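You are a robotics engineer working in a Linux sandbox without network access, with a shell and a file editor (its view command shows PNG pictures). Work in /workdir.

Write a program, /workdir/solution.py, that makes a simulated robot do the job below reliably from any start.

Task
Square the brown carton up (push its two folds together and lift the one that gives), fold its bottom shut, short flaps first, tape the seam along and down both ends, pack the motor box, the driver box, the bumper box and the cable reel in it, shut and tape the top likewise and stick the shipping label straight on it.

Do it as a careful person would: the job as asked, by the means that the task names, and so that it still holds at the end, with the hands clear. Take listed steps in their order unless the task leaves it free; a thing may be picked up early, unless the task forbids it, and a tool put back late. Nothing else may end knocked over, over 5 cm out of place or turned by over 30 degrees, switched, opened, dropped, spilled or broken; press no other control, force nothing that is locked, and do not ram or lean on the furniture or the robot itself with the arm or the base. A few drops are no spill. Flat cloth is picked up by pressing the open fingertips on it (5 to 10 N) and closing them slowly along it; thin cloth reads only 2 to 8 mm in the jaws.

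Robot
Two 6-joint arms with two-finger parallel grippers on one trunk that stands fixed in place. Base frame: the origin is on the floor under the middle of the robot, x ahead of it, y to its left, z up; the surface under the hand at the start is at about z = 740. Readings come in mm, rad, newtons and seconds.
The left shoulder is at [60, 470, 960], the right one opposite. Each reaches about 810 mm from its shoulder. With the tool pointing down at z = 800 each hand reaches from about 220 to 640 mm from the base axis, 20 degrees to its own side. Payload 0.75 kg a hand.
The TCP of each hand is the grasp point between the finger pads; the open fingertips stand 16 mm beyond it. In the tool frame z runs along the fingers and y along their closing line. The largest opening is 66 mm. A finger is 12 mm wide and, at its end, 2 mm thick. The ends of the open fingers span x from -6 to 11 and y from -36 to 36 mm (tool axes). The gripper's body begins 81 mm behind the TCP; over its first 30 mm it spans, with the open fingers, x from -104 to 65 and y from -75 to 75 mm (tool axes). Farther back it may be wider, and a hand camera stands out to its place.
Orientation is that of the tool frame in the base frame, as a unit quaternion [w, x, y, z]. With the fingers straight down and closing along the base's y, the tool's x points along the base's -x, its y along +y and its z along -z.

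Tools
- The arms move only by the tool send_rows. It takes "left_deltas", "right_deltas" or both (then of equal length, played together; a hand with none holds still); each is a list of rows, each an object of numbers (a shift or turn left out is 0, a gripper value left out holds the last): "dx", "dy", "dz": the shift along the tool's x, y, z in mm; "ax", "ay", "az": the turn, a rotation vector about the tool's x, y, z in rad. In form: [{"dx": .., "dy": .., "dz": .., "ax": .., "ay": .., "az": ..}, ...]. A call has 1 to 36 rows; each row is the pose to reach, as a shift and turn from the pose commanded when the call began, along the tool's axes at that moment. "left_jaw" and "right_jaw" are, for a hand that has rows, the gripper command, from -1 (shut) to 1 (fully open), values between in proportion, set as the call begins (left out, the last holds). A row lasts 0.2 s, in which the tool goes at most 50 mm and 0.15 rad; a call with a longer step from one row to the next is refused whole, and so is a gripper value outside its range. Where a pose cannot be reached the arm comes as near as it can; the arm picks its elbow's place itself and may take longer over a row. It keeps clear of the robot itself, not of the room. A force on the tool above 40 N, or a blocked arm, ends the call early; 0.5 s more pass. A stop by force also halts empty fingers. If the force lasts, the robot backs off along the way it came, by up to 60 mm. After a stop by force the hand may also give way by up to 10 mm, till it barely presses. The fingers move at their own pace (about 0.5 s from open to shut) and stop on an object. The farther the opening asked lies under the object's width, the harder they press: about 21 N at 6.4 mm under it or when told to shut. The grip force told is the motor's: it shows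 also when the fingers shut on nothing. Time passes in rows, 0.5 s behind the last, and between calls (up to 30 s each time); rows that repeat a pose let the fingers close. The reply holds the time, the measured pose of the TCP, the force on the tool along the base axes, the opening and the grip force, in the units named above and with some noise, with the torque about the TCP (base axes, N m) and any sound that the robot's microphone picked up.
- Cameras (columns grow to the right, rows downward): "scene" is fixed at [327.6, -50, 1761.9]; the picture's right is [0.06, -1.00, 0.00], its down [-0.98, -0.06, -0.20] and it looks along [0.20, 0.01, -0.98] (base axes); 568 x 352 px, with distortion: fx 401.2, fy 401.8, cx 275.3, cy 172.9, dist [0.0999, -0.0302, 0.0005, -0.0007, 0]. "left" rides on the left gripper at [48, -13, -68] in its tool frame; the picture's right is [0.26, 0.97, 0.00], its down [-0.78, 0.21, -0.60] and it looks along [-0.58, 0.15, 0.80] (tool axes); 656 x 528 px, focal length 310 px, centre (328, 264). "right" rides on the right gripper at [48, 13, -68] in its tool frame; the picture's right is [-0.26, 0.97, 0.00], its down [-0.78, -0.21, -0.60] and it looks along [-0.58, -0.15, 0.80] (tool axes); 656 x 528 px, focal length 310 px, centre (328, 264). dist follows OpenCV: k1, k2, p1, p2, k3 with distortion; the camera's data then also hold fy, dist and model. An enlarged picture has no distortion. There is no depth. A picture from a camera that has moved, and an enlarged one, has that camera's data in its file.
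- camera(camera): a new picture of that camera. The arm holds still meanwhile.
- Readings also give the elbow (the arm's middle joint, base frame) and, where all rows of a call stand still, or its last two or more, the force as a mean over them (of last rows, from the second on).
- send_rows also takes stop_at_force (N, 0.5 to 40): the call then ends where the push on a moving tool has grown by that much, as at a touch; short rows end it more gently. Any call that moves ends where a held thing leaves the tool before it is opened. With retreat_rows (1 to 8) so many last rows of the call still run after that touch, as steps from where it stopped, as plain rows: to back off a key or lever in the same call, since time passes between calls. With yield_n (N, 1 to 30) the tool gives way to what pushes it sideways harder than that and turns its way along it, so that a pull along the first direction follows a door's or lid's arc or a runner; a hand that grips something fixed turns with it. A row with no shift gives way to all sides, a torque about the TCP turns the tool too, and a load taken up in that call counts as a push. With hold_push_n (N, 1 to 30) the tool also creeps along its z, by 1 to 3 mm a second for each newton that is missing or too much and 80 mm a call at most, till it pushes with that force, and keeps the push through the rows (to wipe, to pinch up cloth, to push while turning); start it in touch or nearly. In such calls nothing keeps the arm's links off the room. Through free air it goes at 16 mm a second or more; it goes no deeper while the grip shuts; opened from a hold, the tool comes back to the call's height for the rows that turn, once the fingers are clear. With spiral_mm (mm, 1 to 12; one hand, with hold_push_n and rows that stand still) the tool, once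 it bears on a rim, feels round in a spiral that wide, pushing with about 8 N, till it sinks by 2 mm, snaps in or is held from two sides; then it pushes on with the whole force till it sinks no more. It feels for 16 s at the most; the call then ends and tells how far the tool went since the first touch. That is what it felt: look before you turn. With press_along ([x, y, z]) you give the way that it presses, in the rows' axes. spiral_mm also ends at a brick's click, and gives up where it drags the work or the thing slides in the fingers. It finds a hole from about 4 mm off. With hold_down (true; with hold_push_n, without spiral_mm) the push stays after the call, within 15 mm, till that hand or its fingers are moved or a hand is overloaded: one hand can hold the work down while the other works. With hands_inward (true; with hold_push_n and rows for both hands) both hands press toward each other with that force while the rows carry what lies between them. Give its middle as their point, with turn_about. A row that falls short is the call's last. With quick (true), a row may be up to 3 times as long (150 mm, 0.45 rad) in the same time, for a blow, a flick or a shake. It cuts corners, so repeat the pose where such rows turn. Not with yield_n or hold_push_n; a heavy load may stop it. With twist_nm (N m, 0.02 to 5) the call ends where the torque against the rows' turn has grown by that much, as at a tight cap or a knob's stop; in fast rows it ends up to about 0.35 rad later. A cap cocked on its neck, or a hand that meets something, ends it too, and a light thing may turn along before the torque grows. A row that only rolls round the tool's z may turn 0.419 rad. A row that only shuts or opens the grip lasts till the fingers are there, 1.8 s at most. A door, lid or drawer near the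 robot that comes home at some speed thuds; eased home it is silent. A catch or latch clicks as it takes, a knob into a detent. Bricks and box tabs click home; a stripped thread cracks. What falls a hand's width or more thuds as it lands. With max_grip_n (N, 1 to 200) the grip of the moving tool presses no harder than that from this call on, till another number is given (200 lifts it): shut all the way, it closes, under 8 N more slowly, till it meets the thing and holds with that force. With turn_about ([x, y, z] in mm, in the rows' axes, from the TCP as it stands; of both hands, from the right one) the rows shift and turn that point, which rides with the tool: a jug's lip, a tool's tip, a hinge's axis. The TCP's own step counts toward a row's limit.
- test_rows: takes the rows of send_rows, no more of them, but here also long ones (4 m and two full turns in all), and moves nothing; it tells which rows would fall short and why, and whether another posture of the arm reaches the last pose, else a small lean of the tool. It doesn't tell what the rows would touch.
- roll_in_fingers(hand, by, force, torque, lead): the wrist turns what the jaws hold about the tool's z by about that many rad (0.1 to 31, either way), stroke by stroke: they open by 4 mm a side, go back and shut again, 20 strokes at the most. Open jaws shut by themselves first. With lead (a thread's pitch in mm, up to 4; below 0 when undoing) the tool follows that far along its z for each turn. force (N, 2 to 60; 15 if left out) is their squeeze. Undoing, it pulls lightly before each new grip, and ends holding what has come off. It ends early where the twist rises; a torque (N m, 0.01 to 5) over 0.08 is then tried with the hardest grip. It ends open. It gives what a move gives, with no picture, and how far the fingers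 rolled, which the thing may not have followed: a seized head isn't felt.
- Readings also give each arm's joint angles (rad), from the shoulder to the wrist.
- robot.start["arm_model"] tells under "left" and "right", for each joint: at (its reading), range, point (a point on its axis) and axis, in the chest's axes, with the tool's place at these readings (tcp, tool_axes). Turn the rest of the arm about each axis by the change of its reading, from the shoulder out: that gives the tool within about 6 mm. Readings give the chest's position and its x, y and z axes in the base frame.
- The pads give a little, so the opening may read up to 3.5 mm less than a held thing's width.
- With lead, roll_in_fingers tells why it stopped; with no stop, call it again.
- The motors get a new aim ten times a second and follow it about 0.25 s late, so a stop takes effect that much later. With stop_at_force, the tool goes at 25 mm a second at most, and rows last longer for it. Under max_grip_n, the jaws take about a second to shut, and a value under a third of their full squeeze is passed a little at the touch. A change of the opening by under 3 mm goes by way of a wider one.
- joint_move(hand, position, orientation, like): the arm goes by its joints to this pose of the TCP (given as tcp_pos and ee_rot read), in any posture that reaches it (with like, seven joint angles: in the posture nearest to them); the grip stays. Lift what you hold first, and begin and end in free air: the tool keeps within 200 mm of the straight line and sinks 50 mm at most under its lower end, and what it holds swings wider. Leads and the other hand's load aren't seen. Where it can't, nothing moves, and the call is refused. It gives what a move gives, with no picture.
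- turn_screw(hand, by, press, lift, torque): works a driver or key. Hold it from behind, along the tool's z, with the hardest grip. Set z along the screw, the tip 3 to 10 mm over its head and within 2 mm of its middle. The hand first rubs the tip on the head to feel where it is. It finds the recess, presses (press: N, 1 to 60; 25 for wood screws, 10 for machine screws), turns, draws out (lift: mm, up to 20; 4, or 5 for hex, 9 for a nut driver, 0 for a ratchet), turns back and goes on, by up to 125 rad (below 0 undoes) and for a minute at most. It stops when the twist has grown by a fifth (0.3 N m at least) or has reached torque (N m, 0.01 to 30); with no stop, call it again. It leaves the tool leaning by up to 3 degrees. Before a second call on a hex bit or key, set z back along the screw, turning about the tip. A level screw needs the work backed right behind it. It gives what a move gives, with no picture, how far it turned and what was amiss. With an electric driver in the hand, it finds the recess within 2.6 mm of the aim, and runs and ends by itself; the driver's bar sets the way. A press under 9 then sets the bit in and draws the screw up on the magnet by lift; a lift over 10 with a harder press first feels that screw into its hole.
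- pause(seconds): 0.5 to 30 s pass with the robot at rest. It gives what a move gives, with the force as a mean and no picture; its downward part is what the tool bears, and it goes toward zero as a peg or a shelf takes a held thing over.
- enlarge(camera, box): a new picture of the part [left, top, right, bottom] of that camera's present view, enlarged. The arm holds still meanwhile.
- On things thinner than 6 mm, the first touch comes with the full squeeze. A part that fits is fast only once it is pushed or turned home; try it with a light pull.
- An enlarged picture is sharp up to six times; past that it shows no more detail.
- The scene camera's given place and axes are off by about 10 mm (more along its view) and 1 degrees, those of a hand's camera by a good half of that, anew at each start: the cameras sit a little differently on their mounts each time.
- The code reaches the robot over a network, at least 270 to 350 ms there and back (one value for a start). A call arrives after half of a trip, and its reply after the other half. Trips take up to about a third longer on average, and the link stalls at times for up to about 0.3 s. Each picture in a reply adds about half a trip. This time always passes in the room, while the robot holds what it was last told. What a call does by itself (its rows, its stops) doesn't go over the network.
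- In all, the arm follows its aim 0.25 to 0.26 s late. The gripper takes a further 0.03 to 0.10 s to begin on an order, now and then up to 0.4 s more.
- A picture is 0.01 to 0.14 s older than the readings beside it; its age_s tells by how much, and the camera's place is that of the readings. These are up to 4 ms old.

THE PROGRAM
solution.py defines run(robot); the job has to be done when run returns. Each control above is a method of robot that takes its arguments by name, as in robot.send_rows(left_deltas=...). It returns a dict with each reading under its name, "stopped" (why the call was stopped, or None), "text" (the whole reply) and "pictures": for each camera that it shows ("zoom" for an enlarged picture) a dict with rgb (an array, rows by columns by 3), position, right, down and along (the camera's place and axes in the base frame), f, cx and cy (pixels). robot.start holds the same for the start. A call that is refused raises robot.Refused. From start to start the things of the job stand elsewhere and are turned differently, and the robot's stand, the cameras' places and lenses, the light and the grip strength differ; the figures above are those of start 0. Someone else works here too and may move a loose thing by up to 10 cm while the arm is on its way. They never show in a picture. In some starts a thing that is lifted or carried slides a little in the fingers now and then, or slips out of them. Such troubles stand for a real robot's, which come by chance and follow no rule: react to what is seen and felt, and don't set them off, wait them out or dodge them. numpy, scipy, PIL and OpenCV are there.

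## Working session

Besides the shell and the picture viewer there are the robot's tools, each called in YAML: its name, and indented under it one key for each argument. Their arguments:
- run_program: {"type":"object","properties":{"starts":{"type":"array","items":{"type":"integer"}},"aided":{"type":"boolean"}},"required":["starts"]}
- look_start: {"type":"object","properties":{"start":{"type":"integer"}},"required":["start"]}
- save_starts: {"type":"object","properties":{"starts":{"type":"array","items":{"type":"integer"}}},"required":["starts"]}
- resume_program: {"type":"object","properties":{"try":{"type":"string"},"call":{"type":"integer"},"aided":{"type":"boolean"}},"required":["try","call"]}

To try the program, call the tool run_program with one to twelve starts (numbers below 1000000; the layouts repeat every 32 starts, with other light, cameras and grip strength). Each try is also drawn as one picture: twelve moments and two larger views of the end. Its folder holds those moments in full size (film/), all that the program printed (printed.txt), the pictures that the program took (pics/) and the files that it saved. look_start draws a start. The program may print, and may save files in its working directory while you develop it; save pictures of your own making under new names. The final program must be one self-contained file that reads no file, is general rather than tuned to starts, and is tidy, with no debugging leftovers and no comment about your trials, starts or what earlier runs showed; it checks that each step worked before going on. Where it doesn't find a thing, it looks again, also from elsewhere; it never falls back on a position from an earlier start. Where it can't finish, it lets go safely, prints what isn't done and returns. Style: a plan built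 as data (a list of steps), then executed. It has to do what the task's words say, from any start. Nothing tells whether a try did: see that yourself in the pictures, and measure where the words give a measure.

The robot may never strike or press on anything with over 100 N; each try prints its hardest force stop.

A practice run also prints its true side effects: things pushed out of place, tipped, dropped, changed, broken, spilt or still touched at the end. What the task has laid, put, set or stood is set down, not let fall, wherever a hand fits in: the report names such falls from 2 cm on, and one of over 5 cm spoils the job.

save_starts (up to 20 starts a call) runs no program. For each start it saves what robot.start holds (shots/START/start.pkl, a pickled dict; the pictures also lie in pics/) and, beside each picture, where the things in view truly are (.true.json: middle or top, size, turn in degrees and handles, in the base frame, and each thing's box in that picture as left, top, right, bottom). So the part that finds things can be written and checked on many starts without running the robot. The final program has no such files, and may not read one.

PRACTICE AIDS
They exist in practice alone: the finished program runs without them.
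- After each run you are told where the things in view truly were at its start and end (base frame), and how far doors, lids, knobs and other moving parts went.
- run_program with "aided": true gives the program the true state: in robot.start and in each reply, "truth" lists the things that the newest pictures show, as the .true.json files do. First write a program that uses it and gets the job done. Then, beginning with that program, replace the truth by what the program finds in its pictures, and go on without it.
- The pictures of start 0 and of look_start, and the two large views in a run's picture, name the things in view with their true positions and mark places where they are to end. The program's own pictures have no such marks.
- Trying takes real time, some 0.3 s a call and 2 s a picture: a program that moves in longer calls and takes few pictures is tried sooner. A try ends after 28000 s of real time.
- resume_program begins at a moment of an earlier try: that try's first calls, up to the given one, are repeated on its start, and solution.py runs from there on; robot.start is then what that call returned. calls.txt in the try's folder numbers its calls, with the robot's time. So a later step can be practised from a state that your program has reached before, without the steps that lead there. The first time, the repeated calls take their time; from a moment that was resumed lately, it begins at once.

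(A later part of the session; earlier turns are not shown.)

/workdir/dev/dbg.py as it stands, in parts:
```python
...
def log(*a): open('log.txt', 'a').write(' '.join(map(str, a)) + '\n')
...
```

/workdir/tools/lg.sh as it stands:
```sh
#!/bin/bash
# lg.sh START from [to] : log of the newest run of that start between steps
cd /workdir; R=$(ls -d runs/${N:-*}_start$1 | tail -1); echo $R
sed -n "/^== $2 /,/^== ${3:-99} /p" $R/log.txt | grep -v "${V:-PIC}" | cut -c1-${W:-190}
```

run_program:
  starts: [33,34,35,37,40,45,50,49]
  aided: true

```text
start 33: the program ran to its end; ended at 541 s after 227 calls; force stops 0; side effects: spares gun is still touched; picture: runs/066_start33/film.png
truly, at the start (base frame, mm): brown carton middle [404.0, -21.0, 742.0], turned -110.0 degrees; motor box middle [377.0, 185.0, 759.0], turned 93.0 degrees; brown carton inside top [364.0, -7.0, 818.0], turned -110.0 degrees; driver box middle [396.0, 359.0, 751.0], turned 94.0 degrees; bumper box middle [485.0, 225.0, 756.0], turned 64.0 degrees; cable reel middle [498.0, 357.0, 757.0], turned 57.0 degrees; shipping label middle [580.0, 177.0, 815.0], turned -97.0 degrees; brown carton front bottom flap middle [322.0, 8.0, 742.0], turned to 0.0 degrees (shut 90.0, open 0.0); brown carton left wall middle [415.0, 12.0, 748.0], turned to 2.0 degrees (shut 90.0, open 0.0); brown carton back wall middle [353.0, -162.0, 751.0], turned to 178.0 degrees (shut 90.0, open 0.0); brown carton left bottom flap middle [338.0, 40.0, 748.0], turned to 0.0 degrees (shut 90.0, open 0.0); brown carton back bottom flap middle [272.0, -133.0, 751.0], turned to 0.0 degrees (shut 90.0, open 0.0); brown carton front top flap middle [485.0, -50.0, 742.0], turned to 0.0 degrees (shut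 90.0, open 0.0); brown carton left top flap middle [493.0, -16.0, 748.0], turned to 0.0 degrees (shut 90.0, open 0.0); brown carton back top flap middle [435.0, -191.0, 751.0], turned to 0.0 degrees (shut 90.0, open 0.0); label feeder middle [606.0, 174.0, 777.0], turned -97.0 degrees
truly, at the end (base frame, mm): brown carton middle [492.0, -64.0, 864.0], turned 134.0 degrees; motor box middle [303.0, 462.0, 759.0], turned 178.0 degrees; brown carton inside top [436.0, -117.0, 906.0], turned 134.0 degrees; driver box middle [396.0, 359.0, 751.0], turned 94.0 degrees; bumper box middle [485.0, 225.0, 756.0], turned 64.0 degrees; cable reel middle [498.0, 357.0, 757.0], turned 57.0 degrees; shipping label middle [580.0, 177.0, 815.0], turned -97.0 degrees; red tape gun middle [216.0, -595.0, 1064.0], turned 179.0 degrees
truly, parts that move: brown carton front bottom flap turns from 90 (shut) to 0 (open) degrees: 0 at the start, -0.1 to 90.3 on the way, 90.3 at the end; brown carton left wall turns from 90 (shut) to 0 (open) degrees: 2 at the start, 2 to 135 on the way, 88.2 at the end; brown carton back wall turns from 90 (shut) to 0 (open) degrees: 178 at the start, 45 to 178 on the way, 92.6 at the end; brown carton left bottom flap turns from 90 (shut) to 0 (open) degrees: 0 at the start, 0 to 148.7 on the way, 90.1 at the end; brown carton back bottom flap turns from 90 (shut) to 0 (open) degrees: 0 at the start, -3.7 to 90.3 on the way, 90.3 at the end; brown carton front top flap turns from 90 (shut) to 0 (open) degrees: 0 at the start, 0 to 1.7 on the way, 1.4 at the end; brown carton left top flap turns from 90 (shut) to 0 (open) degrees: 0 at the start, 0 to 0 on the way, -0 at the end; brown carton back top flap turns from 90 (shut) to 0 (open) degrees: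 0 at the start, -0.1 to 2 on the way, 0.6 at the end

start 34: the program ran to its end; ended at 532 s after 220 calls; force stops 0; side effects: spares driver on the floor; spares driver was dropped, not set down; picture: runs/066_start34/film.png
truly, at the start (base frame, mm): brown carton middle [411.0, -223.0, 742.0], turned -61.0 degrees; motor box middle [413.0, 206.0, 759.0], turned -50.0 degrees; brown carton inside top [374.0, -244.0, 818.0], turned -61.0 degrees; driver box middle [300.0, 109.0, 751.0], turned -112.0 degrees; bumper box middle [439.0, 39.0, 756.0], turned 113.0 degrees; cable reel middle [584.0, 179.0, 757.0], turned -144.0 degrees; shipping label middle [548.0, 19.0, 815.0], turned -91.0 degrees; brown carton left wall middle [393.0, -193.0, 748.0], turned to 2.0 degrees (shut 90.0, open 0.0); brown carton left bottom flap middle [322.0, -233.0, 748.0], turned to 0.0 degrees (shut 90.0, open 0.0); brown carton front bottom flap middle [335.0, -265.0, 742.0], turned to 0.0 degrees (shut 90.0, open 0.0); brown carton left top flap middle [465.0, -152.0, 748.0], turned to 0.0 degrees (shut 90.0, open 0.0); brown carton front top flap middle [486.0, -181.0, 742.0], turned to 0.0 degrees (shut 90.0, open 0.0); brown carton back wall middle [484.0, -354.0, 751.0], turned to 178.0 degrees (shut 90.0, open 0.0); brown carton back bottom flap middle [409.0, -396.0, 751.0], turned to 0.0 degrees (shut 90.0, open 0.0); brown carton back top flap middle [559.0, -312.0, 751.0], turned to 0.0 degrees (shut 90.0, open 0.0); label feeder middle [574.0, 19.0, 777.0], turned -91.0 degrees
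truly, at the end (base frame, mm): brown carton middle [474.0, -68.0, 864.0], turned 140.0 degrees; motor box middle [413.0, 206.0, 759.0], turned -50.0 degrees; brown carton inside top [425.0, -126.0, 906.0], turned 140.0 degrees; driver box middle [293.0, 461.0, 11.0], turned -136.0 degrees; bumper box middle [295.0, 344.0, 756.0], turned -163.0 degrees; cable reel middle [584.0, 179.0, 757.0], turned -144.0 degrees; shipping label middle [548.0, 19.0, 815.0], turned -91.0 degrees; red tape gun middle [523.0, -557.0, 769.0], turned 0.0 degrees
truly, parts that move: brown carton left wall turns from 90 (shut) to 0 (open) degrees: 2 at the start, 2 to 135 on the way, 88 at the end; brown carton left bottom flap turns from 90 (shut) to 0 (open) degrees: 0 at the start, 0 to 152.8 on the way, 92 at the end; brown carton front bottom flap turns from 90 (shut) to 0 (open) degrees: 0 at the start, -0.1 to 90.4 on the way, 90.4 at the end; brown carton left top flap turns from 90 (shut) to 0 (open) degrees: 0 at the start, 0 to 0 on the way, 0 at the end; brown carton front top flap turns from 90 (shut) to 0 (open) degrees: 0 at the start, -0.4 to 1.9 on the way, -0.4 at the end; brown carton back wall turns from 90 (shut) to 0 (open) degrees: 178 at the start, 45 to 178 on the way, 92.6 at the end; brown carton back bottom flap turns from 90 (shut) to 0 (open) degrees: 0 at the start, -3.1 to 90.4 on the way, 53.1 at the end; brown carton back top flap turns from 90 (shut) to 0 (open) degrees: 0 at the start, -0.2 to 2.4 on the way, 1.3 at the end

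start 35: the program ran to its end; ended at 925 s after 388 calls; force stops 1, the hardest at 56 N; side effects: none; picture: runs/066_start35/film.png
truly, at the start (base frame, mm): brown carton middle [420.0, -75.0, 742.0], turned -90.0 degrees; motor box middle [325.0, 77.0, 759.0], turned 145.0 degrees; brown carton inside top [378.0, -75.0, 818.0], turned -90.0 degrees; driver box middle [357.0, 299.0, 751.0], turned 76.0 degrees; bumper box middle [463.0, 85.0, 756.0], turned -173.0 degrees; cable reel middle [446.0, 312.0, 757.0], turned -106.0 degrees; shipping label middle [550.0, 150.0, 815.0], turned -90.0 degrees; brown carton left bottom flap middle [338.0, -40.0, 748.0], turned to 0.0 degrees (shut 90.0, open 0.0); brown carton front bottom flap middle [334.0, -75.0, 742.0], turned to 0.0 degrees (shut 90.0, open 0.0); brown carton left wall middle [420.0, -40.0, 748.0], turned to 2.0 degrees (shut 90.0, open 0.0); brown carton back bottom flap middle [334.0, -225.0, 751.0], turned to 0.0 degrees (shut 90.0, open 0.0); brown carton back wall middle [420.0, -225.0, 751.0], turned to 178.0 degrees (shut 90.0, open 0.0); brown carton left top flap middle [502.0, -40.0, 748.0], turned to 0.0 degrees (shut 90.0, open 0.0); brown carton front top flap middle [506.0, -75.0, 742.0], turned to 0.0 degrees (shut 90.0, open 0.0); brown carton back top flap middle [506.0, -225.0, 751.0], turned to 0.0 degrees (shut 90.0, open 0.0); label feeder middle [576.0, 150.0, 777.0], turned -90.0 degrees
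truly, at the end (base frame, mm): brown carton middle [366.0, -196.0, 790.0], turned 135.0 degrees; motor box middle [450.0, -110.0, 762.0], turned -45.0 degrees; driver box middle [399.0, -161.0, 787.0], turned -134.0 degrees; cable reel middle [447.0, -106.0, 798.0], turned -78.0 degrees; shipping label middle [550.0, 150.0, 815.0], turned -90.0 degrees; red tape gun middle [456.0, -456.0, 769.0], turned 17.0 degrees
truly, parts that move: brown carton left bottom flap turns from 90 (shut) to 0 (open) degrees: 0 at the start, -1 to 151 on the way, 89.8 at the end; brown carton front bottom flap turns from 90 (shut) to 0 (open) degrees: 0 at the start, -0.3 to 90.3 on the way, 90.1 at the end; brown carton left wall turns from 90 (shut) to 0 (open) degrees: 2 at the start, 2 to 135 on the way, 87.4 at the end; brown carton back bottom flap turns from 90 (shut) to 0 (open) degrees: 0 at the start, -2.1 to 90.4 on the way, 90 at the end; brown carton back wall turns from 90 (shut) to 0 (open) degrees: 178 at the start, 45 to 178 on the way, 92.6 at the end; brown carton left top flap turns from 90 (shut) to 0 (open) degrees: 0 at the start, -0.1 to 152 on the way, 90.9 at the end; brown carton front top flap turns from 90 (shut) to 0 (open) degrees: 0 at the start, -0.1 to 2.4 on the way, 0.4 at the end; brown carton back top flap turns from 90 (shut) to 0 (open) degrees: 0 at the start, -1.8 to 2.4 on the way, 0.2 at the end

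start 37: the program ran to its end; ended at 265 s after 123 calls; force stops 2, the hardest at 56 N; side effects: spares carton front bottom is still touched; picture: runs/066_start37/film.png
truly, at the start (base frame, mm): brown carton middle [347.0, -153.0, 742.0], turned -76.0 degrees; motor box middle [419.0, 31.0, 759.0], turned -95.0 degrees; brown carton inside top [307.0, -163.0, 818.0], turned -76.0 degrees; driver box middle [330.0, 297.0, 751.0], turned -77.0 degrees; bumper box middle [384.0, 185.0, 756.0], turned 125.0 degrees; cable reel middle [288.0, 116.0, 757.0], turned 158.0 degrees; shipping label middle [542.0, 85.0, 815.0], turned -79.0 degrees; brown carton back wall middle [384.0, -298.0, 751.0], turned to 178.0 degrees (shut 90.0, open 0.0); brown carton left wall middle [339.0, -119.0, 748.0], turned to 2.0 degrees (shut 90.0, open 0.0); brown carton front top flap middle [431.0, -132.0, 742.0], turned to 0.0 degrees (shut 90.0, open 0.0); brown carton back top flap middle [467.0, -277.0, 751.0], turned to 0.0 degrees (shut 90.0, open 0.0); brown carton left top flap middle [419.0, -99.0, 748.0], turned to 0.0 degrees (shut 90.0, open 0.0); brown carton front bottom flap middle [264.0, -174.0, 742.0], turned to 0.0 degrees (shut 90.0, open 0.0); brown carton back bottom flap middle [300.0, -319.0, 751.0], turned to 0.0 degrees (shut 90.0, open 0.0); brown carton left bottom flap middle [259.0, -139.0, 748.0], turned to 0.0 degrees (shut 90.0, open 0.0); label feeder middle [568.0, 90.0, 777.0], turned -79.0 degrees
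truly, at the end (base frame, mm): brown carton middle [462.0, -222.0, 742.0], turned -125.0 degrees; motor box middle [436.0, 305.0, 759.0], turned -23.0 degrees; brown carton inside top [427.0, -198.0, 819.0], turned -125.0 degrees; driver box middle [330.0, 297.0, 751.0], turned -77.0 degrees; bumper box middle [396.0, 387.0, 756.0], turned -149.0 degrees; cable reel middle [297.0, 185.0, 757.0], turned 103.0 degrees; shipping label middle [542.0, 85.0, 815.0], turned -79.0 degrees; brown carton left bottom flap middle [415.0, -146.0, 749.0], turned to -0.3 degrees (shut 90.0, open 0.0); brown carton front bottom flap middle [391.0, -172.0, 742.0], turned to -0.1 degrees (shut 90.0, open 0.0); brown carton right wall middle [355.0, -373.0, 744.0], turned to 2.0 degrees (shut 90.0, open 0.0); brown carton right bottom flap middle [288.0, -326.0, 744.0], turned to -0.0 degrees (shut 90.0, open 0.0); brown carton back wall middle [376.0, -344.0, 751.0], turned to 178.0 degrees (shut 90.0, open 0.0); brown carton back bottom flap middle [305.0, -295.0, 751.0], turned to 0.0 degrees (shut 90.0, open 0.0); brown carton right top flap middle [423.0, -421.0, 745.0], turned to 0.4 degrees (shut 90.0, open 0.0); brown carton left wall middle [482.0, -193.0, 748.0], turned to 2.0 degrees (shut 90.0, open 0.0); brown carton back top flap middle [446.0, -394.0, 751.0], turned to 0.0 degrees (shut 90.0, open 0.0)
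truly, parts that move: brown carton back wall turns from 90 (shut) to 0 (open) degrees: 178 at the start, 178 to 178 on the way, 178 at the end; brown carton left wall turns from 90 (shut) to 0 (open) degrees: 2 at the start, 2 to 2 on the way, 2 at the end; brown carton front top flap turns from 90 (shut) to 0 (open) degrees: 0 at the start, 0 to 0.3 on the way, 0.3 at the end; brown carton back top flap turns from 90 (shut) to 0 (open) degrees: 0 at the start, 0 to 0 on the way, 0 at the end; brown carton left top flap turns from 90 (shut) to 0 (open) degrees: 0 at the start, 0 to 0 on the way, 0 at the end; brown carton front bottom flap turns from 90 (shut) to 0 (open) degrees: 0 at the start, -0.1 to 0 on the way, -0.1 at the end; brown carton back bottom flap turns from 90 (shut) to 0 (open) degrees: 0 at the start, 0 to 0 on the way, 0 at the end; brown carton left bottom flap turns from 90 (shut) to 0 (open) degrees: 0 at the start, -0.9 to 0.4 on the way, -0.3 at the end

start 40: the program ran to its end; ended at 290 s after 127 calls; force stops 0; side effects: none; picture: runs/066_start40/film.png
truly, at the start (base frame, mm): motor box middle [452.0, 314.0, 759.0], turned 30.0 degrees; brown carton inside top [455.0, -96.0, 818.0], turned -122.0 degrees; driver box middle [400.0, 147.0, 751.0], turned -37.0 degrees; bumper box middle [491.0, 192.0, 756.0], turned 97.0 degrees; cable reel middle [627.0, 237.0, 757.0], turned 167.0 degrees; shipping label middle [572.0, 118.0, 815.0], turned -88.0 degrees; brown carton back bottom flap middle [338.0, -200.0, 751.0], turned to 0.0 degrees (shut 90.0, open 0.0); brown carton front bottom flap middle [418.0, -73.0, 742.0], turned to 0.0 degrees (shut 90.0, open 0.0); brown carton left bottom flap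 middle [440.0, -45.0, 748.0], turned to 0.0 degrees (shut 90.0, open 0.0); brown carton back wall middle [411.0, -246.0, 751.0], turned to 178.0 degrees (shut 90.0, open 0.0); brown carton left wall middle [509.0, -89.0, 748.0], turned to 2.0 degrees (shut 90.0, open 0.0); label feeder middle [598.0, 119.0, 777.0], turned -88.0 degrees; brown carton back top flap middle [484.0, -292.0, 751.0], turned to 0.0 degrees (shut 90.0, open 0.0); brown carton front top flap middle [564.0, -164.0, 742.0], turned to 0.0 degrees (shut 90.0, open 0.0); brown carton left top flap middle [579.0, -133.0, 748.0], turned to 0.0 degrees (shut 90.0, open 0.0)
truly, at the end (base frame, mm): brown carton middle [482.0, -65.0, 864.0], turned 143.0 degrees; motor box middle [452.0, 314.0, 759.0], turned 30.0 degrees; brown carton inside top [436.0, -126.0, 906.0], turned 143.0 degrees; driver box middle [359.0, 401.0, 751.0], turned 32.0 degrees; bumper box middle [491.0, 192.0, 756.0], turned 97.0 degrees; cable reel middle [627.0, 237.0, 757.0], turned 167.0 degrees; shipping label middle [572.0, 118.0, 815.0], turned -88.0 degrees; brown carton left bottom flap middle [494.0, -167.0, 907.0], turned to 92.5 degrees (shut 90.0, open 0.0); brown carton front bottom flap middle [482.0, -65.0, 950.0], turned to 0.1 degrees (shut 90.0, open 0.0); brown carton left wall middle [523.0, -191.0, 864.0], turned to 87.6 degrees (shut 90.0, open 0.0); brown carton back bottom flap middle [385.0, -184.0, 950.0], turned to 0.2 degrees (shut 90.0, open 0.0); brown carton back wall middle [385.0, -184.0, 864.0], turned to 92.4 degrees (shut 90.0, open 0.0); brown carton right bottom flap middle [344.0, -58.0, 946.0], turned to 0.0 degrees (shut 90.0, open 0.0); brown carton left top flap middle [523.0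, -191.0, 782.0], turned to -0.0 degrees (shut 90.0, open 0.0); brown carton right wall middle [344.0, -58.0, 864.0], turned to 87.6 degrees (shut 90.0, open 0.0); brown carton front top flap middle [481.0, -65.0, 778.0], turned to 1.2 degrees (shut 90.0, open 0.0)
truly, parts that move: brown carton back bottom flap turns from 90 (shut) to 0 (open) degrees: 0 at the start, -3.4 to 0.2 on the way, 0.2 at the end; brown carton front bottom flap turns from 90 (shut) to 0 (open) degrees: 0 at the start, -0.1 to 0.7 on the way, 0.1 at the end; brown carton left bottom flap turns from 90 (shut) to 0 (open) degrees: 0 at the start, 0 to 152.3 on the way, 92.5 at the end; brown carton back wall turns from 90 (shut) to 0 (open) degrees: 178 at the start, 45 to 178 on the way, 92.4 at the end; brown carton left wall turns from 90 (shut) to 0 (open) degrees: 2 at the start, 2 to 135 on the way, 87.6 at the end; brown carton back top flap turns from 90 (shut) to 0 (open) degrees: 0 at the start, -0.3 to 1.2 on the way, 0.6 at the end; brown carton front top flap turns from 90 (shut) to 0 (open) degrees: 0 at the start, 0 to 1.7 on the way, 1.2 at the end; brown carton left top flap turns from 90 (shut) to 0 (open) degrees: 0 at the start, 0 to 0 on the way, -0 at the end

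start 45: the program ran to its end; ended at 414 s after 180 calls; force stops 0; side effects: none; picture: runs/066_start45/film.png
truly, at the start (base frame, mm): brown carton middle [469.0, -71.0, 742.0], turned -79.0 degrees; motor box middle [413.0, 168.0, 759.0], turned -177.0 degrees; brown carton inside top [428.0, -79.0, 818.0], turned -79.0 degrees; driver box middle [528.0, 318.0, 751.0], turned 66.0 degrees; bumper box middle [531.0, 220.0, 756.0], turned -152.0 degrees; cable reel middle [529.0, 114.0, 757.0], turned 119.0 degrees; shipping label middle [683.0, 199.0, 815.0], turned -113.0 degrees; brown carton left bottom flap middle [382.0, -52.0, 748.0], turned to 0.0 degrees (shut 90.0, open 0.0); brown carton front bottom flap middle [384.0, -87.0, 742.0], turned to 0.0 degrees (shut 90.0, open 0.0); brown carton left wall middle [463.0, -36.0, 748.0], turned to 2.0 degrees (shut 90.0, open 0.0); brown carton back bottom flap middle [412.0, -234.0, 751.0], turned to 0.0 degrees (shut 90.0, open 0.0); brown carton back wall middle [497.0, -218.0, 751.0], turned to 178.0 degrees (shut 90.0, open 0.0); brown carton left top flap middle [544.0, -21.0, 748.0], turned to 0.0 degrees (shut 90.0, open 0.0); brown carton front top flap middle [554.0, -55.0, 742.0], turned to 0.0 degrees (shut 90.0, open 0.0); label feeder middle [707.0, 188.0, 777.0], turned -113.0 degrees; brown carton back top flap middle [582.0, -202.0, 751.0], turned to 0.0 degrees (shut 90.0, open 0.0)
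truly, at the end (base frame, mm): brown carton middle [502.0, -52.0, 864.0], turned 139.0 degrees; motor box middle [404.0, 440.0, 759.0], turned 174.0 degrees; brown carton inside top [451.0, -109.0, 906.0], turned 139.0 degrees; driver box middle [528.0, 318.0, 751.0], turned 66.0 degrees; bumper box middle [402.0, 338.0, 756.0], turned -156.0 degrees; cable reel middle [444.0, 260.0, 757.0], turned 89.0 degrees; shipping label middle [683.0, 199.0, 815.0], turned -113.0 degrees; brown carton right bottom flap middle [392.0, -60.0, 906.0], turned to 93.0 degrees (shut 90.0, open 0.0); brown carton front bottom flap middle [502.0, -52.0, 950.0], turned to 0.1 degrees (shut 90.0, open 0.0); brown carton right wall middle [365.0, -33.0, 864.0], turned to 87.5 degrees (shut 90.0, open 0.0); brown carton back bottom flap middle [396.0, -163.0, 950.0], turned to 0.0 degrees (shut 90.0, open 0.0); brown carton back wall middle [396.0, -163.0, 864.0], turned to 92.5 degrees (shut 90.0, open 0.0); brown carton left bottom flap middle [505.0, -155.0, 908.0], turned to 90.2 degrees (shut 90.0, open 0.0); brown carton right top flap middle [365.0, -33.0, 782.0], turned to -0.0 degrees (shut 90.0, open 0.0); brown carton left wall middle [533.0, -181.0, 864.0], turned to 87.5 degrees (shut 90.0, open 0.0); brown carton front top flap middle [501.0, -53.0, 778.0], turned to 1.4 degrees (shut 90.0, open 0.0)
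truly, parts that move: brown carton left bottom flap turns from 90 (shut) to 0 (open) degrees: 0 at the start, 0 to 152.2 on the way, 90.2 at the end; brown carton front bottom flap turns from 90 (shut) to 0 (open) degrees: 0 at the start, -0.1 to 0.7 on the way, 0.1 at the end; brown carton left wall turns from 90 (shut) to 0 (open) degrees: 2 at the start, 2 to 135 on the way, 87.5 at the end; brown carton back bottom flap turns from 90 (shut) to 0 (open) degrees: 0 at the start, -3.7 to 0.1 on the way, 0 at the end; brown carton back wall turns from 90 (shut) to 0 (open) degrees: 178 at the start, 45 to 178 on the way, 92.5 at the end; brown carton left top flap turns from 90 (shut) to 0 (open) degrees: 0 at the start, 0 to 0 on the way, -0 at the end; brown carton front top flap turns from 90 (shut) to 0 (open) degrees: 0 at the start, 0 to 1.7 on the way, 1.4 at the end; brown carton back top flap turns from 90 (shut) to 0 (open) degrees: 0 at the start, -0.6 to 1.7 on the way, 0.4 at the end

start 50: the program ran to its end; ended at 227 s after 103 calls; force stops 1, the hardest at 40 N; side effects: spares bumpers on the floor; spares carton right is still touched; spares carton left top is still touched; spares carton back top is still touched; spares bumpers was dropped, not set down; picture: runs/066_start50/film.png
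truly, at the start (base frame, mm): brown carton middle [355.0, -120.0, 742.0], turned -87.0 degrees; motor box middle [412.0, 231.0, 759.0], turned 98.0 degrees; brown carton inside top [313.0, -123.0, 818.0], turned -87.0 degrees; driver box middle [322.0, 254.0, 751.0], turned 73.0 degrees; bumper box middle [315.0, 65.0, 756.0], turned -49.0 degrees; cable reel middle [457.0, 355.0, 757.0], turned 58.0 degrees; shipping label middle [562.0, 135.0, 815.0], turned -87.0 degrees; brown carton left bottom flap middle [271.0, -90.0, 748.0], turned to 0.0 degrees (shut 90.0, open 0.0); brown carton left wall middle [353.0, -85.0, 748.0], turned to 2.0 degrees (shut 90.0, open 0.0); brown carton front bottom flap middle [269.0, -125.0, 742.0], turned to 0.0 degrees (shut 90.0, open 0.0); brown carton left top flap middle [436.0, -81.0, 748.0], turned to 0.0 degrees (shut 90.0, open 0.0); brown carton front top flap middle [441.0, -115.0, 742.0], turned to 0.0 degrees (shut 90.0, open 0.0); brown carton back bottom flap middle [278.0, -275.0, 751.0], turned to 0.0 degrees (shut 90.0, open 0.0); brown carton back wall middle [364.0, -270.0, 751.0], turned to 178.0 degrees (shut 90.0, open 0.0); label feeder middle [588.0, 137.0, 777.0], turned -87.0 degrees; brown carton back top flap middle [450.0, -265.0, 751.0], turned to 0.0 degrees (shut 90.0, open 0.0)
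truly, at the end (base frame, mm): brown carton middle [364.0, -63.0, 742.0], turned -134.0 degrees; motor box middle [412.0, 231.0, 759.0], turned 98.0 degrees; brown carton inside top [333.0, -33.0, 819.0], turned -134.0 degrees; driver box middle [322.0, 254.0, 751.0], turned 73.0 degrees; cable reel middle [457.0, 355.0, 757.0], turned 58.0 degrees; shipping label middle [562.0, 135.0, 815.0], turned -87.0 degrees; brown carton right wall middle [323.0, -104.0, 798.0], turned to 134.8 degrees (shut 90.0, open 0.0); brown carton right top flap middle [382.0, -162.0, 798.0], turned to 0.0 degrees (shut 90.0, open 0.0); brown carton left top flap middle [538.0, -2.0, 794.0], turned to -3.3 degrees (shut 90.0, open 0.0); brown carton back top flap middle [499.0, -47.0, 852.0], turned to -0.8 degrees (shut 90.0, open 0.0); brown carton left wall middle [478.0, 55.0, 796.0], turned to 134.8 degrees (shut 90.0, open 0.0); brown carton right bottom flap middle [263.0, -47.0, 798.0], turned to -0.9 degrees (shut 90.0, open 0.0); label feeder middle [588.0, 137.0, 777.0], turned -87.0 degrees; brown carton front top flap middle [425.0, -123.0, 742.0], turned to 1.1 degrees (shut 90.0, open 0.0); brown carton back wall middle [437.0, 13.0, 852.0], turned to 45.2 degrees (shut 90.0, open 0.0); brown carton front bottom flap middle [302.0, -2.0, 742.0], turned to 1.1 degrees (shut 90.0, open 0.0)
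truly, parts that move: brown carton left bottom flap turns from 90 (shut) to 0 (open) degrees: 0 at the start, -0.2 to 0.5 on the way, -0.2 at the end; brown carton left wall turns from 90 (shut) to 0 (open) degrees: 2 at the start, 2 to 135 on the way, 134.8 at the end; brown carton front bottom flap turns from 90 (shut) to 0 (open) degrees: 0 at the start, -0.1 to 5.8 on the way, 1.1 at the end; brown carton left top flap turns from 90 (shut) to 0 (open) degrees: 0 at the start, -3.4 to 0 on the way, -3.3 at the end; brown carton front top flap turns from 90 (shut) to 0 (open) degrees: 0 at the start, 0 to 1.2 on the way, 1.1 at the end; brown carton back bottom flap turns from 90 (shut) to 0 (open) degrees: 0 at the start, 0 to 4.3 on the way, 1.4 at the end; brown carton back wall turns from 90 (shut) to 0 (open) degrees: 178 at the start, 45 to 178 on the way, 45.2 at the end; brown carton back top flap turns from 90 (shut) to 0 (open) degrees: 0 at the start, -0.8 to 1.1 on the way, -0.8 at the end

start 49: the program ran to its end; ended at 323 s after 134 calls; force stops 0; side effects: none; picture: runs/066_start49/film.png
truly, at the start (base frame, mm): brown carton middle [436.0, -45.0, 742.0], turned -107.0 degrees; motor box middle [353.0, 147.0, 759.0], turned 111.0 degrees; brown carton inside top [395.0, -33.0, 818.0], turned -107.0 degrees; driver box middle [357.0, 241.0, 751.0], turned -12.0 degrees; bumper box middle [454.0, 151.0, 756.0], turned -95.0 degrees; cable reel middle [410.0, 404.0, 757.0], turned -97.0 degrees; shipping label middle [550.0, 285.0, 815.0], turned -113.0 degrees; brown carton front bottom flap middle [353.0, -20.0, 742.0], turned to 0.0 degrees (shut 90.0, open 0.0); brown carton back bottom flap middle [309.0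, -163.0, 751.0], turned to 0.0 degrees (shut 90.0, open 0.0); brown carton left bottom flap middle [367.0, 12.0, 748.0], turned to 0.0 degrees (shut 90.0, open 0.0); brown carton back wall middle [392.0, -189.0, 751.0], turned to 178.0 degrees (shut 90.0, open 0.0); brown carton left wall middle [446.0, -12.0, 748.0], turned to 2.0 degrees (shut 90.0, open 0.0); label feeder middle [574.0, 275.0, 777.0], turned -113.0 degrees; brown carton front top flap middle [518.0, -70.0, 742.0], turned to 0.0 degrees (shut 90.0, open 0.0); brown carton left top flap middle [525.0, -36.0, 748.0], turned to 0.0 degrees (shut 90.0, open 0.0); brown carton back top flap middle [475.0, -214.0, 751.0], turned to 0.0 degrees (shut 90.0, open 0.0)
truly, at the end (base frame, mm): brown carton middle [490.0, -80.0, 742.0], turned -114.0 degrees; motor box middle [300.0, 459.0, 759.0], turned 177.0 degrees; driver box middle [357.0, 241.0, 751.0], turned -12.0 degrees; bumper box middle [300.0, 359.0, 756.0], turned -160.0 degrees; cable reel middle [410.0, 404.0, 757.0], turned -97.0 degrees; shipping label middle [550.0, 285.0, 815.0], turned -113.0 degrees; red tape gun middle [416.0, -467.0, 769.0], turned -1.0 degrees
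truly, parts that move: brown carton front bottom flap turns from 90 (shut) to 0 (open) degrees: 0 at the start, -0.1 to 0.1 on the way, 0.1 at the end; brown carton back bottom flap turns from 90 (shut) to 0 (open) degrees: 0 at the start, 0 to 0 on the way, 0 at the end; brown carton left bottom flap turns from 90 (shut) to 0 (open) degrees: 0 at the start, 0 to 0.4 on the way, 0.4 at the end; brown carton back wall turns from 90 (shut) to 0 (open) degrees: 178 at the start, 45 to 178 on the way, 87.3 at the end; brown carton left wall turns from 90 (shut) to 0 (open) degrees: 2 at the start, 2 to 135 on the way, 92.7 at the end; brown carton front top flap turns from 90 (shut) to 0 (open) degrees: 0 at the start, 0 to 0 on the way, 0 at the end; brown carton left top flap turns from 90 (shut) to 0 (open) degrees: 0 at the start, 0 to 0 on the way, -0 at the end; brown carton back top flap turns from 90 (shut) to 0 (open) degrees: 0 at the start, 0 to 0 on the way, 0 at the end
```

```bash
cd /workdir; cat > tools/sum.sh <<'E'
#!/bin/bash
# sum.sh RUN : failures of each start of a run
cd /workdir; for R in runs/$1_start*; do echo "--- $R"; awk '/^==/{s=$2; t=$NF; next} /FAILED|STOPPED|TEXT|Traceback|Error|thud/{print "  [" s " " t "] " $0} END{print "  last " s " " t}' $R/log.txt | cut -c1-${W:-170}; done
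E
chmod +x tools/sum.sh; tools/sum.sh 066
```

```text
--- runs/066_start33
  [6 t=226]    STOPPED 118 fold_short_flap:1448 stopped in row 4 (right hand): the held thing left the tool; the commanded pose is now the measured one
  [6 t=226]    STOPPED 119 fold_short_flap:1448 stopped in row 4 (right hand): the held thing left the tool; the commanded pose is now the measured one
  [8 t=343] FAILED the tape gun is not where it should be
  [9 t=385] FAILED the flaps do not shut
  [9 t=435] FAILED the flaps do not shut
  [9 t=502] FAILED the flaps do not shut
  last 9 t=502
--- runs/066_start34
  [1 t=55]    HEARD 43 thud
  [1 t=55] FAILED the driver box is nowhere to be seen
  [2 t=144] FAILED the flat carton has not come along
  [5 t=277]    STOPPED 132 fold_short_flap:1448 stopped in row 8 (right hand): the held thing left the tool; the commanded pose is now the measured one
  [8 t=363] FAILED the tape gun is not where it should be
  [9 t=405] FAILED the flaps do not shut
  [9 t=460] FAILED the flaps do not shut
  last 9 t=460
--- runs/066_start35
  [3 t=135]    STOPPED 76 square_up:1346 stopped in row 4 (right hand): the force on the tool passed its limit at 56 N (the readings are from after the stop); the command
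  [3 t=135] FAILED a move was stopped: stopped in row 4 (right hand): the force on the tool passed its limit at 56 N (the readings are from after the stop); the commanded
  [6 t=274] FAILED the short flap does not stay down
  [6 t=316] FAILED the short flap does not stay down
  [12 t=645] FAILED the fingers have missed the motor box
  [17 t=881]    STOPPED 377 fold_short_flap:1448 stopped in row 4 (right hand): the held thing left the tool; the commanded pose is now the measured one
  [17 t=881] FAILED the short flap does not stay down
  last 17 t=881
--- runs/066_start37
  [1 t=44] FAILED the cable reel is not where it should be
  [3 t=177] FAILED the fingers have missed the lower flap
  [3 t=207]    STOPPED 107 square_up:1346 stopped in row 5 (right hand): the force on the tool passed its limit at 56 N (the readings are from after the stop); the comman
  [3 t=207] FAILED a move was stopped: stopped in row 5 (right hand): the force on the tool passed its limit at 56 N (the readings are from after the stop); the commanded
  [3 t=246]    STOPPED 123 square_up:1346 stopped in row 5 (right hand): the force on the tool passed its limit at 47 N (the readings are from after the stop); the comman
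  [3 t=246] FAILED a move was stopped: stopped in row 5 (right hand): the force on the tool passed its limit at 47 N (the readings are from after the stop); the commanded
  last 3 t=246
--- runs/066_start40
  [5 t=175] FAILED the short flap does not stay down
  [5 t=217] FAILED the short flap does not stay down
  [5 t=259] FAILED the short flap does not stay down
  last 5 t=259
--- runs/066_start45
  [2 t=131] FAILED the flat carton has not come along
  [5 t=252]    STOPPED 125 fold_short_flap:1448 stopped in row 4 (right hand): the held thing left the tool; the commanded pose is now the measured one
  [6 t=291] FAILED the short flap does not stay down
  [6 t=337] FAILED the short flap does not stay down
  [6 t=381] FAILED the short flap does not stay down
  last 6 t=381
--- runs/066_start49
  [3 t=129] FAILED the carton does not stay square
  [3 t=188] FAILED the carton does not stay square
  [3 t=251] FAILED the brown carton is nowhere to be seen
  last 3 t=251
--- runs/066_start50
  [1 t=55]    HEARD 43 thud
  [1 t=55] FAILED the bumper box is nowhere to be seen
  [3 t=134] FAILED the carton does not stay square
  [3 t=193]    TEXT 91 square_up:1337 right hand out of reach, approached as far as the arm can: row 22 (row 22: joint 6 at its end (1 is at the shoulder); short by 29.0 
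  [3 t=193] FAILED it found no way there; nothing moved
  [3 t=193]    TEXT 94 withdraw:1684 left hand out of reach, approached as far as the arm can: row 4 (row 4: the arm is stretched; short by 4.0 mm and 0.0 rad)
  [3 t=193]    TEXT 95 withdraw:1690 left hand out of reach, approached as far as the arm can: row 1 (row 1: the arm is stretched; short by 22.0 mm and 0.035 rad)
  [3 t=193]    TEXT 97 withdraw:1690 right hand out of reach, approached as far as the arm can: row 2 (row 2: joint 6 at its end (1 is at the shoulder); short by 15.0 mm 
  [3 t=193]    TEXT 98 withdraw:1690 right hand out of reach, approached as far as the arm can: row 1 (row 1: joint 6 at its end (1 is at the shoulder); short by 10.0 mm 
  [3 t=215]    TEXT 101 square_up:1337 left hand out of reach, approached as far as the arm can: row 36 (row 36: joint 2, 6 at its end (1 is at the shoulder); short by 19
  [3 t=215]    STOPPED 102 square_up:1337 stopped in row 8 (right hand): the force on the tool passed its limit at 40 N (the readings are from after the stop); the comman
  [3 t=215] FAILED a move was stopped: stopped in row 8 (right hand): the force on the tool passed its limit at 40 N (the readings are from after the stop); the commanded
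  last 3 t=215
```

```bash
cd /workdir && for s in 33 34 35 37 40 45 49 50; do echo "--- $s"; grep SEEN runs/066_start$s/log.txt | awk 'NR>8' | grep ERR | sed 's/ SEEN //; s/brown carton/C/; s/\[[-0-9,]*\] h[-0-9]* \[[-0-9,]*\]//; s/z\[.*//; s/tilt 0//' | head -9 | cut -c1-80; done
```

```text
--- 33
  scene 0.96 cable reel [494,352,757] ERR [-4.4,-4.9,0.0] yaw 31 
  scene 0.98 motor box [373,183,759] ERR [-4.2,-2.2,0.0] yaw 0 
  left 0.48 motor box [373,179,759] ERR [-4.2,-6.5,0.0] yaw 1 
  scene 1.00 motor box [298,460,759] ERR [-4.7,-1.8,0.0] yaw -0 
  scene 0.90 C  ERR [-4.6,-2.1,0.2] 0.1deg 
  scene 0.98 C  ERR [-5.0,-2.1,0.2] 0.3deg 
  scene 0.99 C  ERR [-5.2,-2.0,0.2] 0.3deg 
  scene 0.95 C  ERR [-5.1,-2.1,0.2] 0.1deg 
  scene 0.88 C  ERR [-4.4,-1.6,0.3] 0.2deg 
--- 34
  scene 0.95 cable reel [588,173,757] ERR [3.8,-6.2,0.0] yaw -34 
  scene 0.94 driver box [301,104,751] ERR [1.2,-4.9,0.0] yaw -0 
  left 1.00 driver box [302,105,751] ERR [1.7,-4.1,0.0] yaw -0 
  scene 0.00 driver box [185,348,751] ERR [-107.7,-112.8,740.0] yaw -1 
  scene 0.00 driver box [438,34,751] ERR [145.2,-426.8,740.0] yaw -21 
  left 0.00 driver box [413,196,751] ERR [119.7,-265.3,740.0] yaw 3 
  right 0.00 driver box [445,43,751] ERR [152.2,-418.1,740.0] yaw -35 
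  scene 0.97 bumper box [440,34,756] ERR [1.3,-5.3,0.0] yaw 0 
  left 0.97 bumper box [441,35,756] ERR [1.5,-4.0,0.0] yaw 0 
--- 35
  scene 0.97 cable reel [443,309,757] ERR [-3.2,-2.6,0.0] yaw 16 
  scene 0.97 motor box [323,79,759] ERR [-1.6,1.6,0.0] yaw 1 
  left 0.87 motor box [323,79,759] ERR [-1.9,1.9,0.0] yaw 1 
  scene 0.94 motor box [299,419,759] ERR [-3.6,1.1,0.0] yaw -0 
  scene 1.00 bumper box [461,87,756] ERR [-1.8,2.1,0.0] yaw 1 
  left 0.96 bumper box [462,87,756] ERR [-0.9,2.3,0.0] yaw 1 
  scene 0.99 bumper box [397,420,756] ERR [-3.2,1.3,0.0] yaw 1 
  scene 0.96 C  ERR [-1.2,2.0,0.4] 0.2deg 
  scene 0.93 C  ERR [-0.5,1.9,0.4] 0.2deg 
--- 37
  scene 0.99 cable reel [289,112,757] ERR [1.1,-3.5,0.0] yaw 25 
  left 0.00 cable reel [299,98,757] ERR [-35.1,17.8,0.0] yaw 23 
  scene 1.00 bumper box [386,181,756] ERR [1.7,-4.4,0.0] yaw -1 
  left 1.00 bumper box [386,181,756] ERR [2.4,-4.3,0.0] yaw -1 
  scene 0.97 bumper box [399,382,756] ERR [2.7,-4.8,0.0] yaw -1 
  scene 0.98 cable reel [335,76,757] ERR [0.6,-4.3,0.0] yaw 24 
  left 0.99 cable reel [335,76,757] ERR [0.9,-4.0,0.0] yaw 26 
  scene 0.98 cable reel [299,181,757] ERR [1.6,-4.0,0.0] yaw 27 
  scene 0.98 motor box [419,26,759] ERR [-0.5,-5.4,0.0] yaw -1 
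--- 40
  scene 0.96 cable reel [625,236,757] ERR [-2.1,-0.8,0.0] yaw 11 
  scene 0.99 driver box [398,145,751] ERR [-1.9,-2.5,0.0] yaw -0 
  left 1.00 driver box [399,145,751] ERR [-1.1,-1.7,0.0] yaw -0 
  scene 1.00 driver box [359,398,751] ERR [-0.3,-3.1,0.0] yaw -0 
  scene 0.90 C  ERR [-3.5,-2.6,0.4] 0.4deg 
  scene 0.87 C  ERR [-3.3,-2.3,0.3] 0.2deg 
  scene 0.89 C  ERR [-3.3,-2.4,0.4] 0.2deg 
  scene 0.93 C  ERR [-3.2,-2.2,0.3] 0.3deg 
  scene 0.97 C  ERR [-2.6,-2.8,0.3] 0.4deg 
--- 45
  scene 0.99 motor box [411,170,759] ERR [-2.1,1.8,0.0] yaw 0 
  left 0.99 motor box [411,169,759] ERR [-2.1,1.4,0.0] yaw -0 
  scene 1.00 motor box [401,441,759] ERR [-3.1,1.0,0.0] yaw 0 
  scene 0.99 bumper box [529,222,756] ERR [-1.9,1.6,0.0] yaw 1 
  left 0.68 bumper box [529,221,756] ERR [-2.0,0.8,0.0] yaw 0 
  scene 0.99 bumper box [399,340,756] ERR [-3.0,1.9,0.0] yaw -0 
  scene 0.98 cable reel [528,116,757] ERR [-1.3,2.1,0.0] yaw -29 
  left 0.91 cable reel [528,116,757] ERR [-1.0,2.2,0.0] yaw -28 
  scene 0.98 cable reel [442,261,757] ERR [-2.4,1.4,0.0] yaw -27 
--- 49
  scene 0.98 cable reel [407,402,757] ERR [-2.6,-1.6,0.0] yaw 6 
  scene 0.97 motor box [354,149,759] ERR [0.7,1.7,0.0] yaw 1 
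  left 0.61 motor box [356,145,759] ERR [3.2,-1.6,0.0] yaw 1 
  scene 0.98 motor box [298,461,759] ERR [-2.2,1.9,0.0] yaw 1 
  scene 0.99 bumper box [455,154,756] ERR [0.6,3.5,0.0] yaw -0 
  left 0.97 bumper box [456,154,756] ERR [2.4,3.5,0.0] yaw 0 
  scene 0.99 bumper box [298,360,756] ERR [-2.1,1.3,0.0] yaw 1 
  scene 0.96 C  ERR [2.6,2.7,0.3] 0.4deg 
  scene 0.98 C  ERR [3.5,2.7,0.3] 0.4deg 
--- 50
  scene 0.98 cable reel [462,347,757] ERR [4.8,-8.4,0.0] yaw 33 
  scene 1.00 bumper box [318,62,756] ERR [3.0,-3.3,0.0] yaw -1 
  left 0.98 bumper box [318,62,756] ERR [3.0,-3.3,0.0] yaw -1 
  scene 0.00 bumper box [418,337,756] ERR [17.5,-175.0,733.0] yaw -25 tilt 90
  scene 0.00 bumper box [325,252,756] ERR [-76.5,-259.7,733.0] yaw -26 tilt 90
  scene 0.96 C  ERR [2.1,-3.6,0.2] 0.4deg 
  scene 0.97 C  ERR [1.8,-4.0,0.3] 0.3deg 
  scene 0.97 C  ERR [1.9,-4.0,0.3] 0.3deg 
  scene 0.94 C  ERR [1.8,-3.9,0.3] 0.3deg 
```

```bash
cd /workdir && W=175 tools/lg.sh 37 2 4 | grep -v withdraw | head -42
```

```text
runs/066_start37
== 2 draw the flat carton into reach call 77 t=157
   SEEN scene 0.92 brown carton [363,-231,747] h104 [2,0,0,0,0,0,0,0,0] ERR [-2.3,-4.6,0.3] 0.6deg z[1.0,0.2,-0.0] true [2,-99,0,-99,-99,-99,-99,-99,-99]
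  [79 t=166] drag_flat:1312 |l [265,-97,793] e[-2.9,-0.6,-1.9] F[1,-1,2] w0 |r [390,-343,797] e[-0.1,-0.6,-1.0] F[1,0,2] w0
   SEEN scene 0.95 brown carton [363,-231,747] h103 [2,0,0,0,0,0,0,0,0] ERR [-2.6,-5.3,0.4] 0.5deg z[1.0,0.2,-0.0] true [2,0,0,-99,0,0,0,0,-99]
  [81 t=168] drag_flat:1313 |l [265,-96,768] e[-3.0,0.4,-1.3] F[0,2,3] w0 |r [390,-342,771] e[0.1,0.3,-0.8] F[2,0,1] w0
  [82 t=170] drag_flat:1314 |l [266,-98,768] e[-2.3,-1.0,2.5] F[-2,5,7] w0 |r [390,-342,769] e[-0.4,0.1,1.1] F[0,-1,10] w0
  [83 t=175] drag_flat:1315 |l [424,-106,768] e[-6.0,-5.6,4.7] F[-6,8,8] w0 |r [350,-363,769] e[0.8,-2.3,0.9] F[3,0,4] w0
  [84 t=177] drag_flat:1316 |l [433,-101,806] e[2.1,-1.0,2.9] F[5,-8,-3] w0 |r [350,-361,808] e[0.2,-0.2,-0.4] F[0,0,-3] w0
   SEEN scene 0.99 brown carton [406,-271,747] h61 [2,0,0,0,0,0,0,0,0] ERR [-3.2,-5.6,0.4] 0.5deg z[0.9,-0.5,-0.0] true [2,0,0,-99,0,0,0,0,-99]
== 3 square the carton up call 85 t=177
   SEEN scene 0.98 brown carton [406,-271,747] h61 [2,0,0,0,0,0,0,0,0] ERR [-3.2,-5.7,0.4] 0.5deg z[0.9,-0.5,-0.0] true [2,0,0,-99,0,0,0,0,-99]
  [87 t=182] square_up:1337 |l [339,-93,800] e[-1.9,-2.3,7.8] F[0,2,2] w0 |r [299,-413,809] e[0.5,-1.1,1.0] F[5,0,-2] w66
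   SEEN scene 0.95 brown carton [406,-271,747] h61 [2,0,0,0,0,0,0,0,0] ERR [-3.1,-5.4,0.4] 0.6deg z[0.9,-0.5,-0.0] true [2,0,0,-99,0,-99,0,0,-99]
  [89 t=184] square_up:1338 |l [338,-93,763] e[-2.5,-2.7,0.5] F[-2,6,4] w0 |r [298,-414,779] e[-0.4,-2.1,0.5] F[1,0,2] w66
  [90 t=186] square_up:1339 |l [338,-93,754] e[-3.2,-2.8,2.0] F[-3,7,9] w0 |r [297,-413,770] e[-1.2,-1.8,-0.8] F[-2,0,8] w66
  [91 t=187] square_up:1341 |l [339,-93,763] e[-1.9,-2.6,3.3] F[2,-5,-5] w0 |r [297,-413,770] e[-1.3,-1.8,-0.8] F[0,2,4] w65
  [92 t=189] square_up:1342 |l [357,-101,762] e[-0.1,-1.6,1.7] F[-3,8,3] w0
  [93 t=190] square_up:1343 |l [358,-101,762] e[0.8,-1.7,3.5] F[-2,2,7] w0
FAILED the fingers have missed the lower flap
== 3 square the carton up call 98 t=207
   SEEN scene 0.96 brown carton [407,-275,747] h59 [2,0,0,0,0,0,0,0,0] ERR [-3.3,-5.4,0.1] 0.5deg z[0.9,-0.5,-0.0] true [2,-99,0,-99,-99,-99,0,0,-99]
  [100 t=217] square_up:1337 |l [344,-97,792] e[-3.1,-4.9,-0.4] F[-1,4,2] w0 |r [297,-413,808] e[0.7,-0.7,-0.3] F[0,-1,2] w66
   SEEN scene 0.98 brown carton [408,-275,747] h59 [2,0,0,0,0,0,0,0,0] ERR [-3.0,-5.2,0.4] 0.5deg z[0.9,-0.5,-0.0] true [2,0,0,-99,0,-99,0,0,-99]
  [102 t=219] square_up:1338 |l [345,-97,762] e[-2.5,-4.7,0.3] F[-2,7,3] w0 |r [295,-412,777] e[-0.9,1.0,-1.1] F[1,0,2] w66
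  [103 t=220] square_up:1339 |l [344,-97,754] e[-2.8,-4.5,1.8] F[-2,4,6] w0 |r [296,-412,770] e[-0.4,0.5,-0.6] F[-1,-2,10] w66
  [104 t=222] square_up:1341 |l [345,-97,763] e[-2.6,-4.6,2.7] F[2,-9,-4] w0 |r [295,-412,770] e[-1.2,0.5,-1.2] F[3,1,2] w65
  [105 t=223] square_up:1342 |l [363,-103,760] e[-0.6,-0.3,0.0] F[-3,8,3] w0
  [106 t=225] square_up:1343 |l [364,-101,756] e[0.9,1.4,-1.4] F[-4,7,8] w0
   STOPPED 107 square_up:1346 stopped in row 5 (right hand): the force on the tool passed its limit at 56 N (the readings are from after the stop); the commanded pose is now t
  [107 t=227] square_up:1346 |l [365,-101,757] e[0.0,0.0,0.0] F[-3,4,4] w0 |r [297,-413,769] e[0.0,0.0,0.0] F[-3,-1,9] w66
FAILED a move was stopped: stopped in row 5 (right hand): the force on the tool passed its limit at 56 N (the readings are from after the stop); the commanded pose is now the 
== 3 square the carton up call 114 t=246
   SEEN scene 0.97 brown carton [414,-285,747] h56 [2,0,0,0,0,0,0,0,0] ERR [-3.1,-5.4,0.1] 0.5deg z[0.8,-0.5,-0.0] true [2,-99,0,-99,-99,-99,0,0,-99]
  [116 t=255] square_up:1337 |l [358,-105,795] e[-4.3,-5.7,3.0] F[-1,4,2] w0 |r [294,-417,806] e[-1.6,-0.3,-2.1] F[0,0,1] w66
   SEEN scene 0.96 brown carton [414,-285,747] h56 [2,0,0,0,0,0,0,0,0] ERR [-3.0,-5.3,0.4] 0.5deg z[0.8,-0.5,-0.0] true [2,-1,0,-99,0,-99,0,0,-99]
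  [118 t=257] square_up:1338 |l [359,-104,764] e[-3.7,-5.0,1.7] F[-2,6,4] w0 |r [294,-416,777] e[-2.1,0.6,-1.6] F[0,0,1] w66
  [119 t=258] square_up:1339 |l [358,-103,754] e[-4.5,-3.5,1.7] F[-3,6,7] w0 |r [293,-415,770] e[-2.1,1.3,-0.4] F[0,1,2] w66
  [120 t=259] square_up:1341 |l [358,-104,762] e[-4.3,-4.9,2.7] F[2,-6,-5] w0 |r [293,-416,770] e[-2.6,0.9,-1.3] F[2,1,0] w66
  [121 t=261] square_up:1342 |l [380,-110,761] e[1.3,-0.2,0.9] F[-3,8,4] w0
  [122 t=263] square_up:1343 |l [380,-109,757] e[1.6,1.3,-1.2] F[-2,3,6] w0
   STOPPED 123 square_up:1346 stopped in row 5 (right hand): the force on the tool passed its limit at 47 N (the readings are from after the stop); the commanded pose is now t
```

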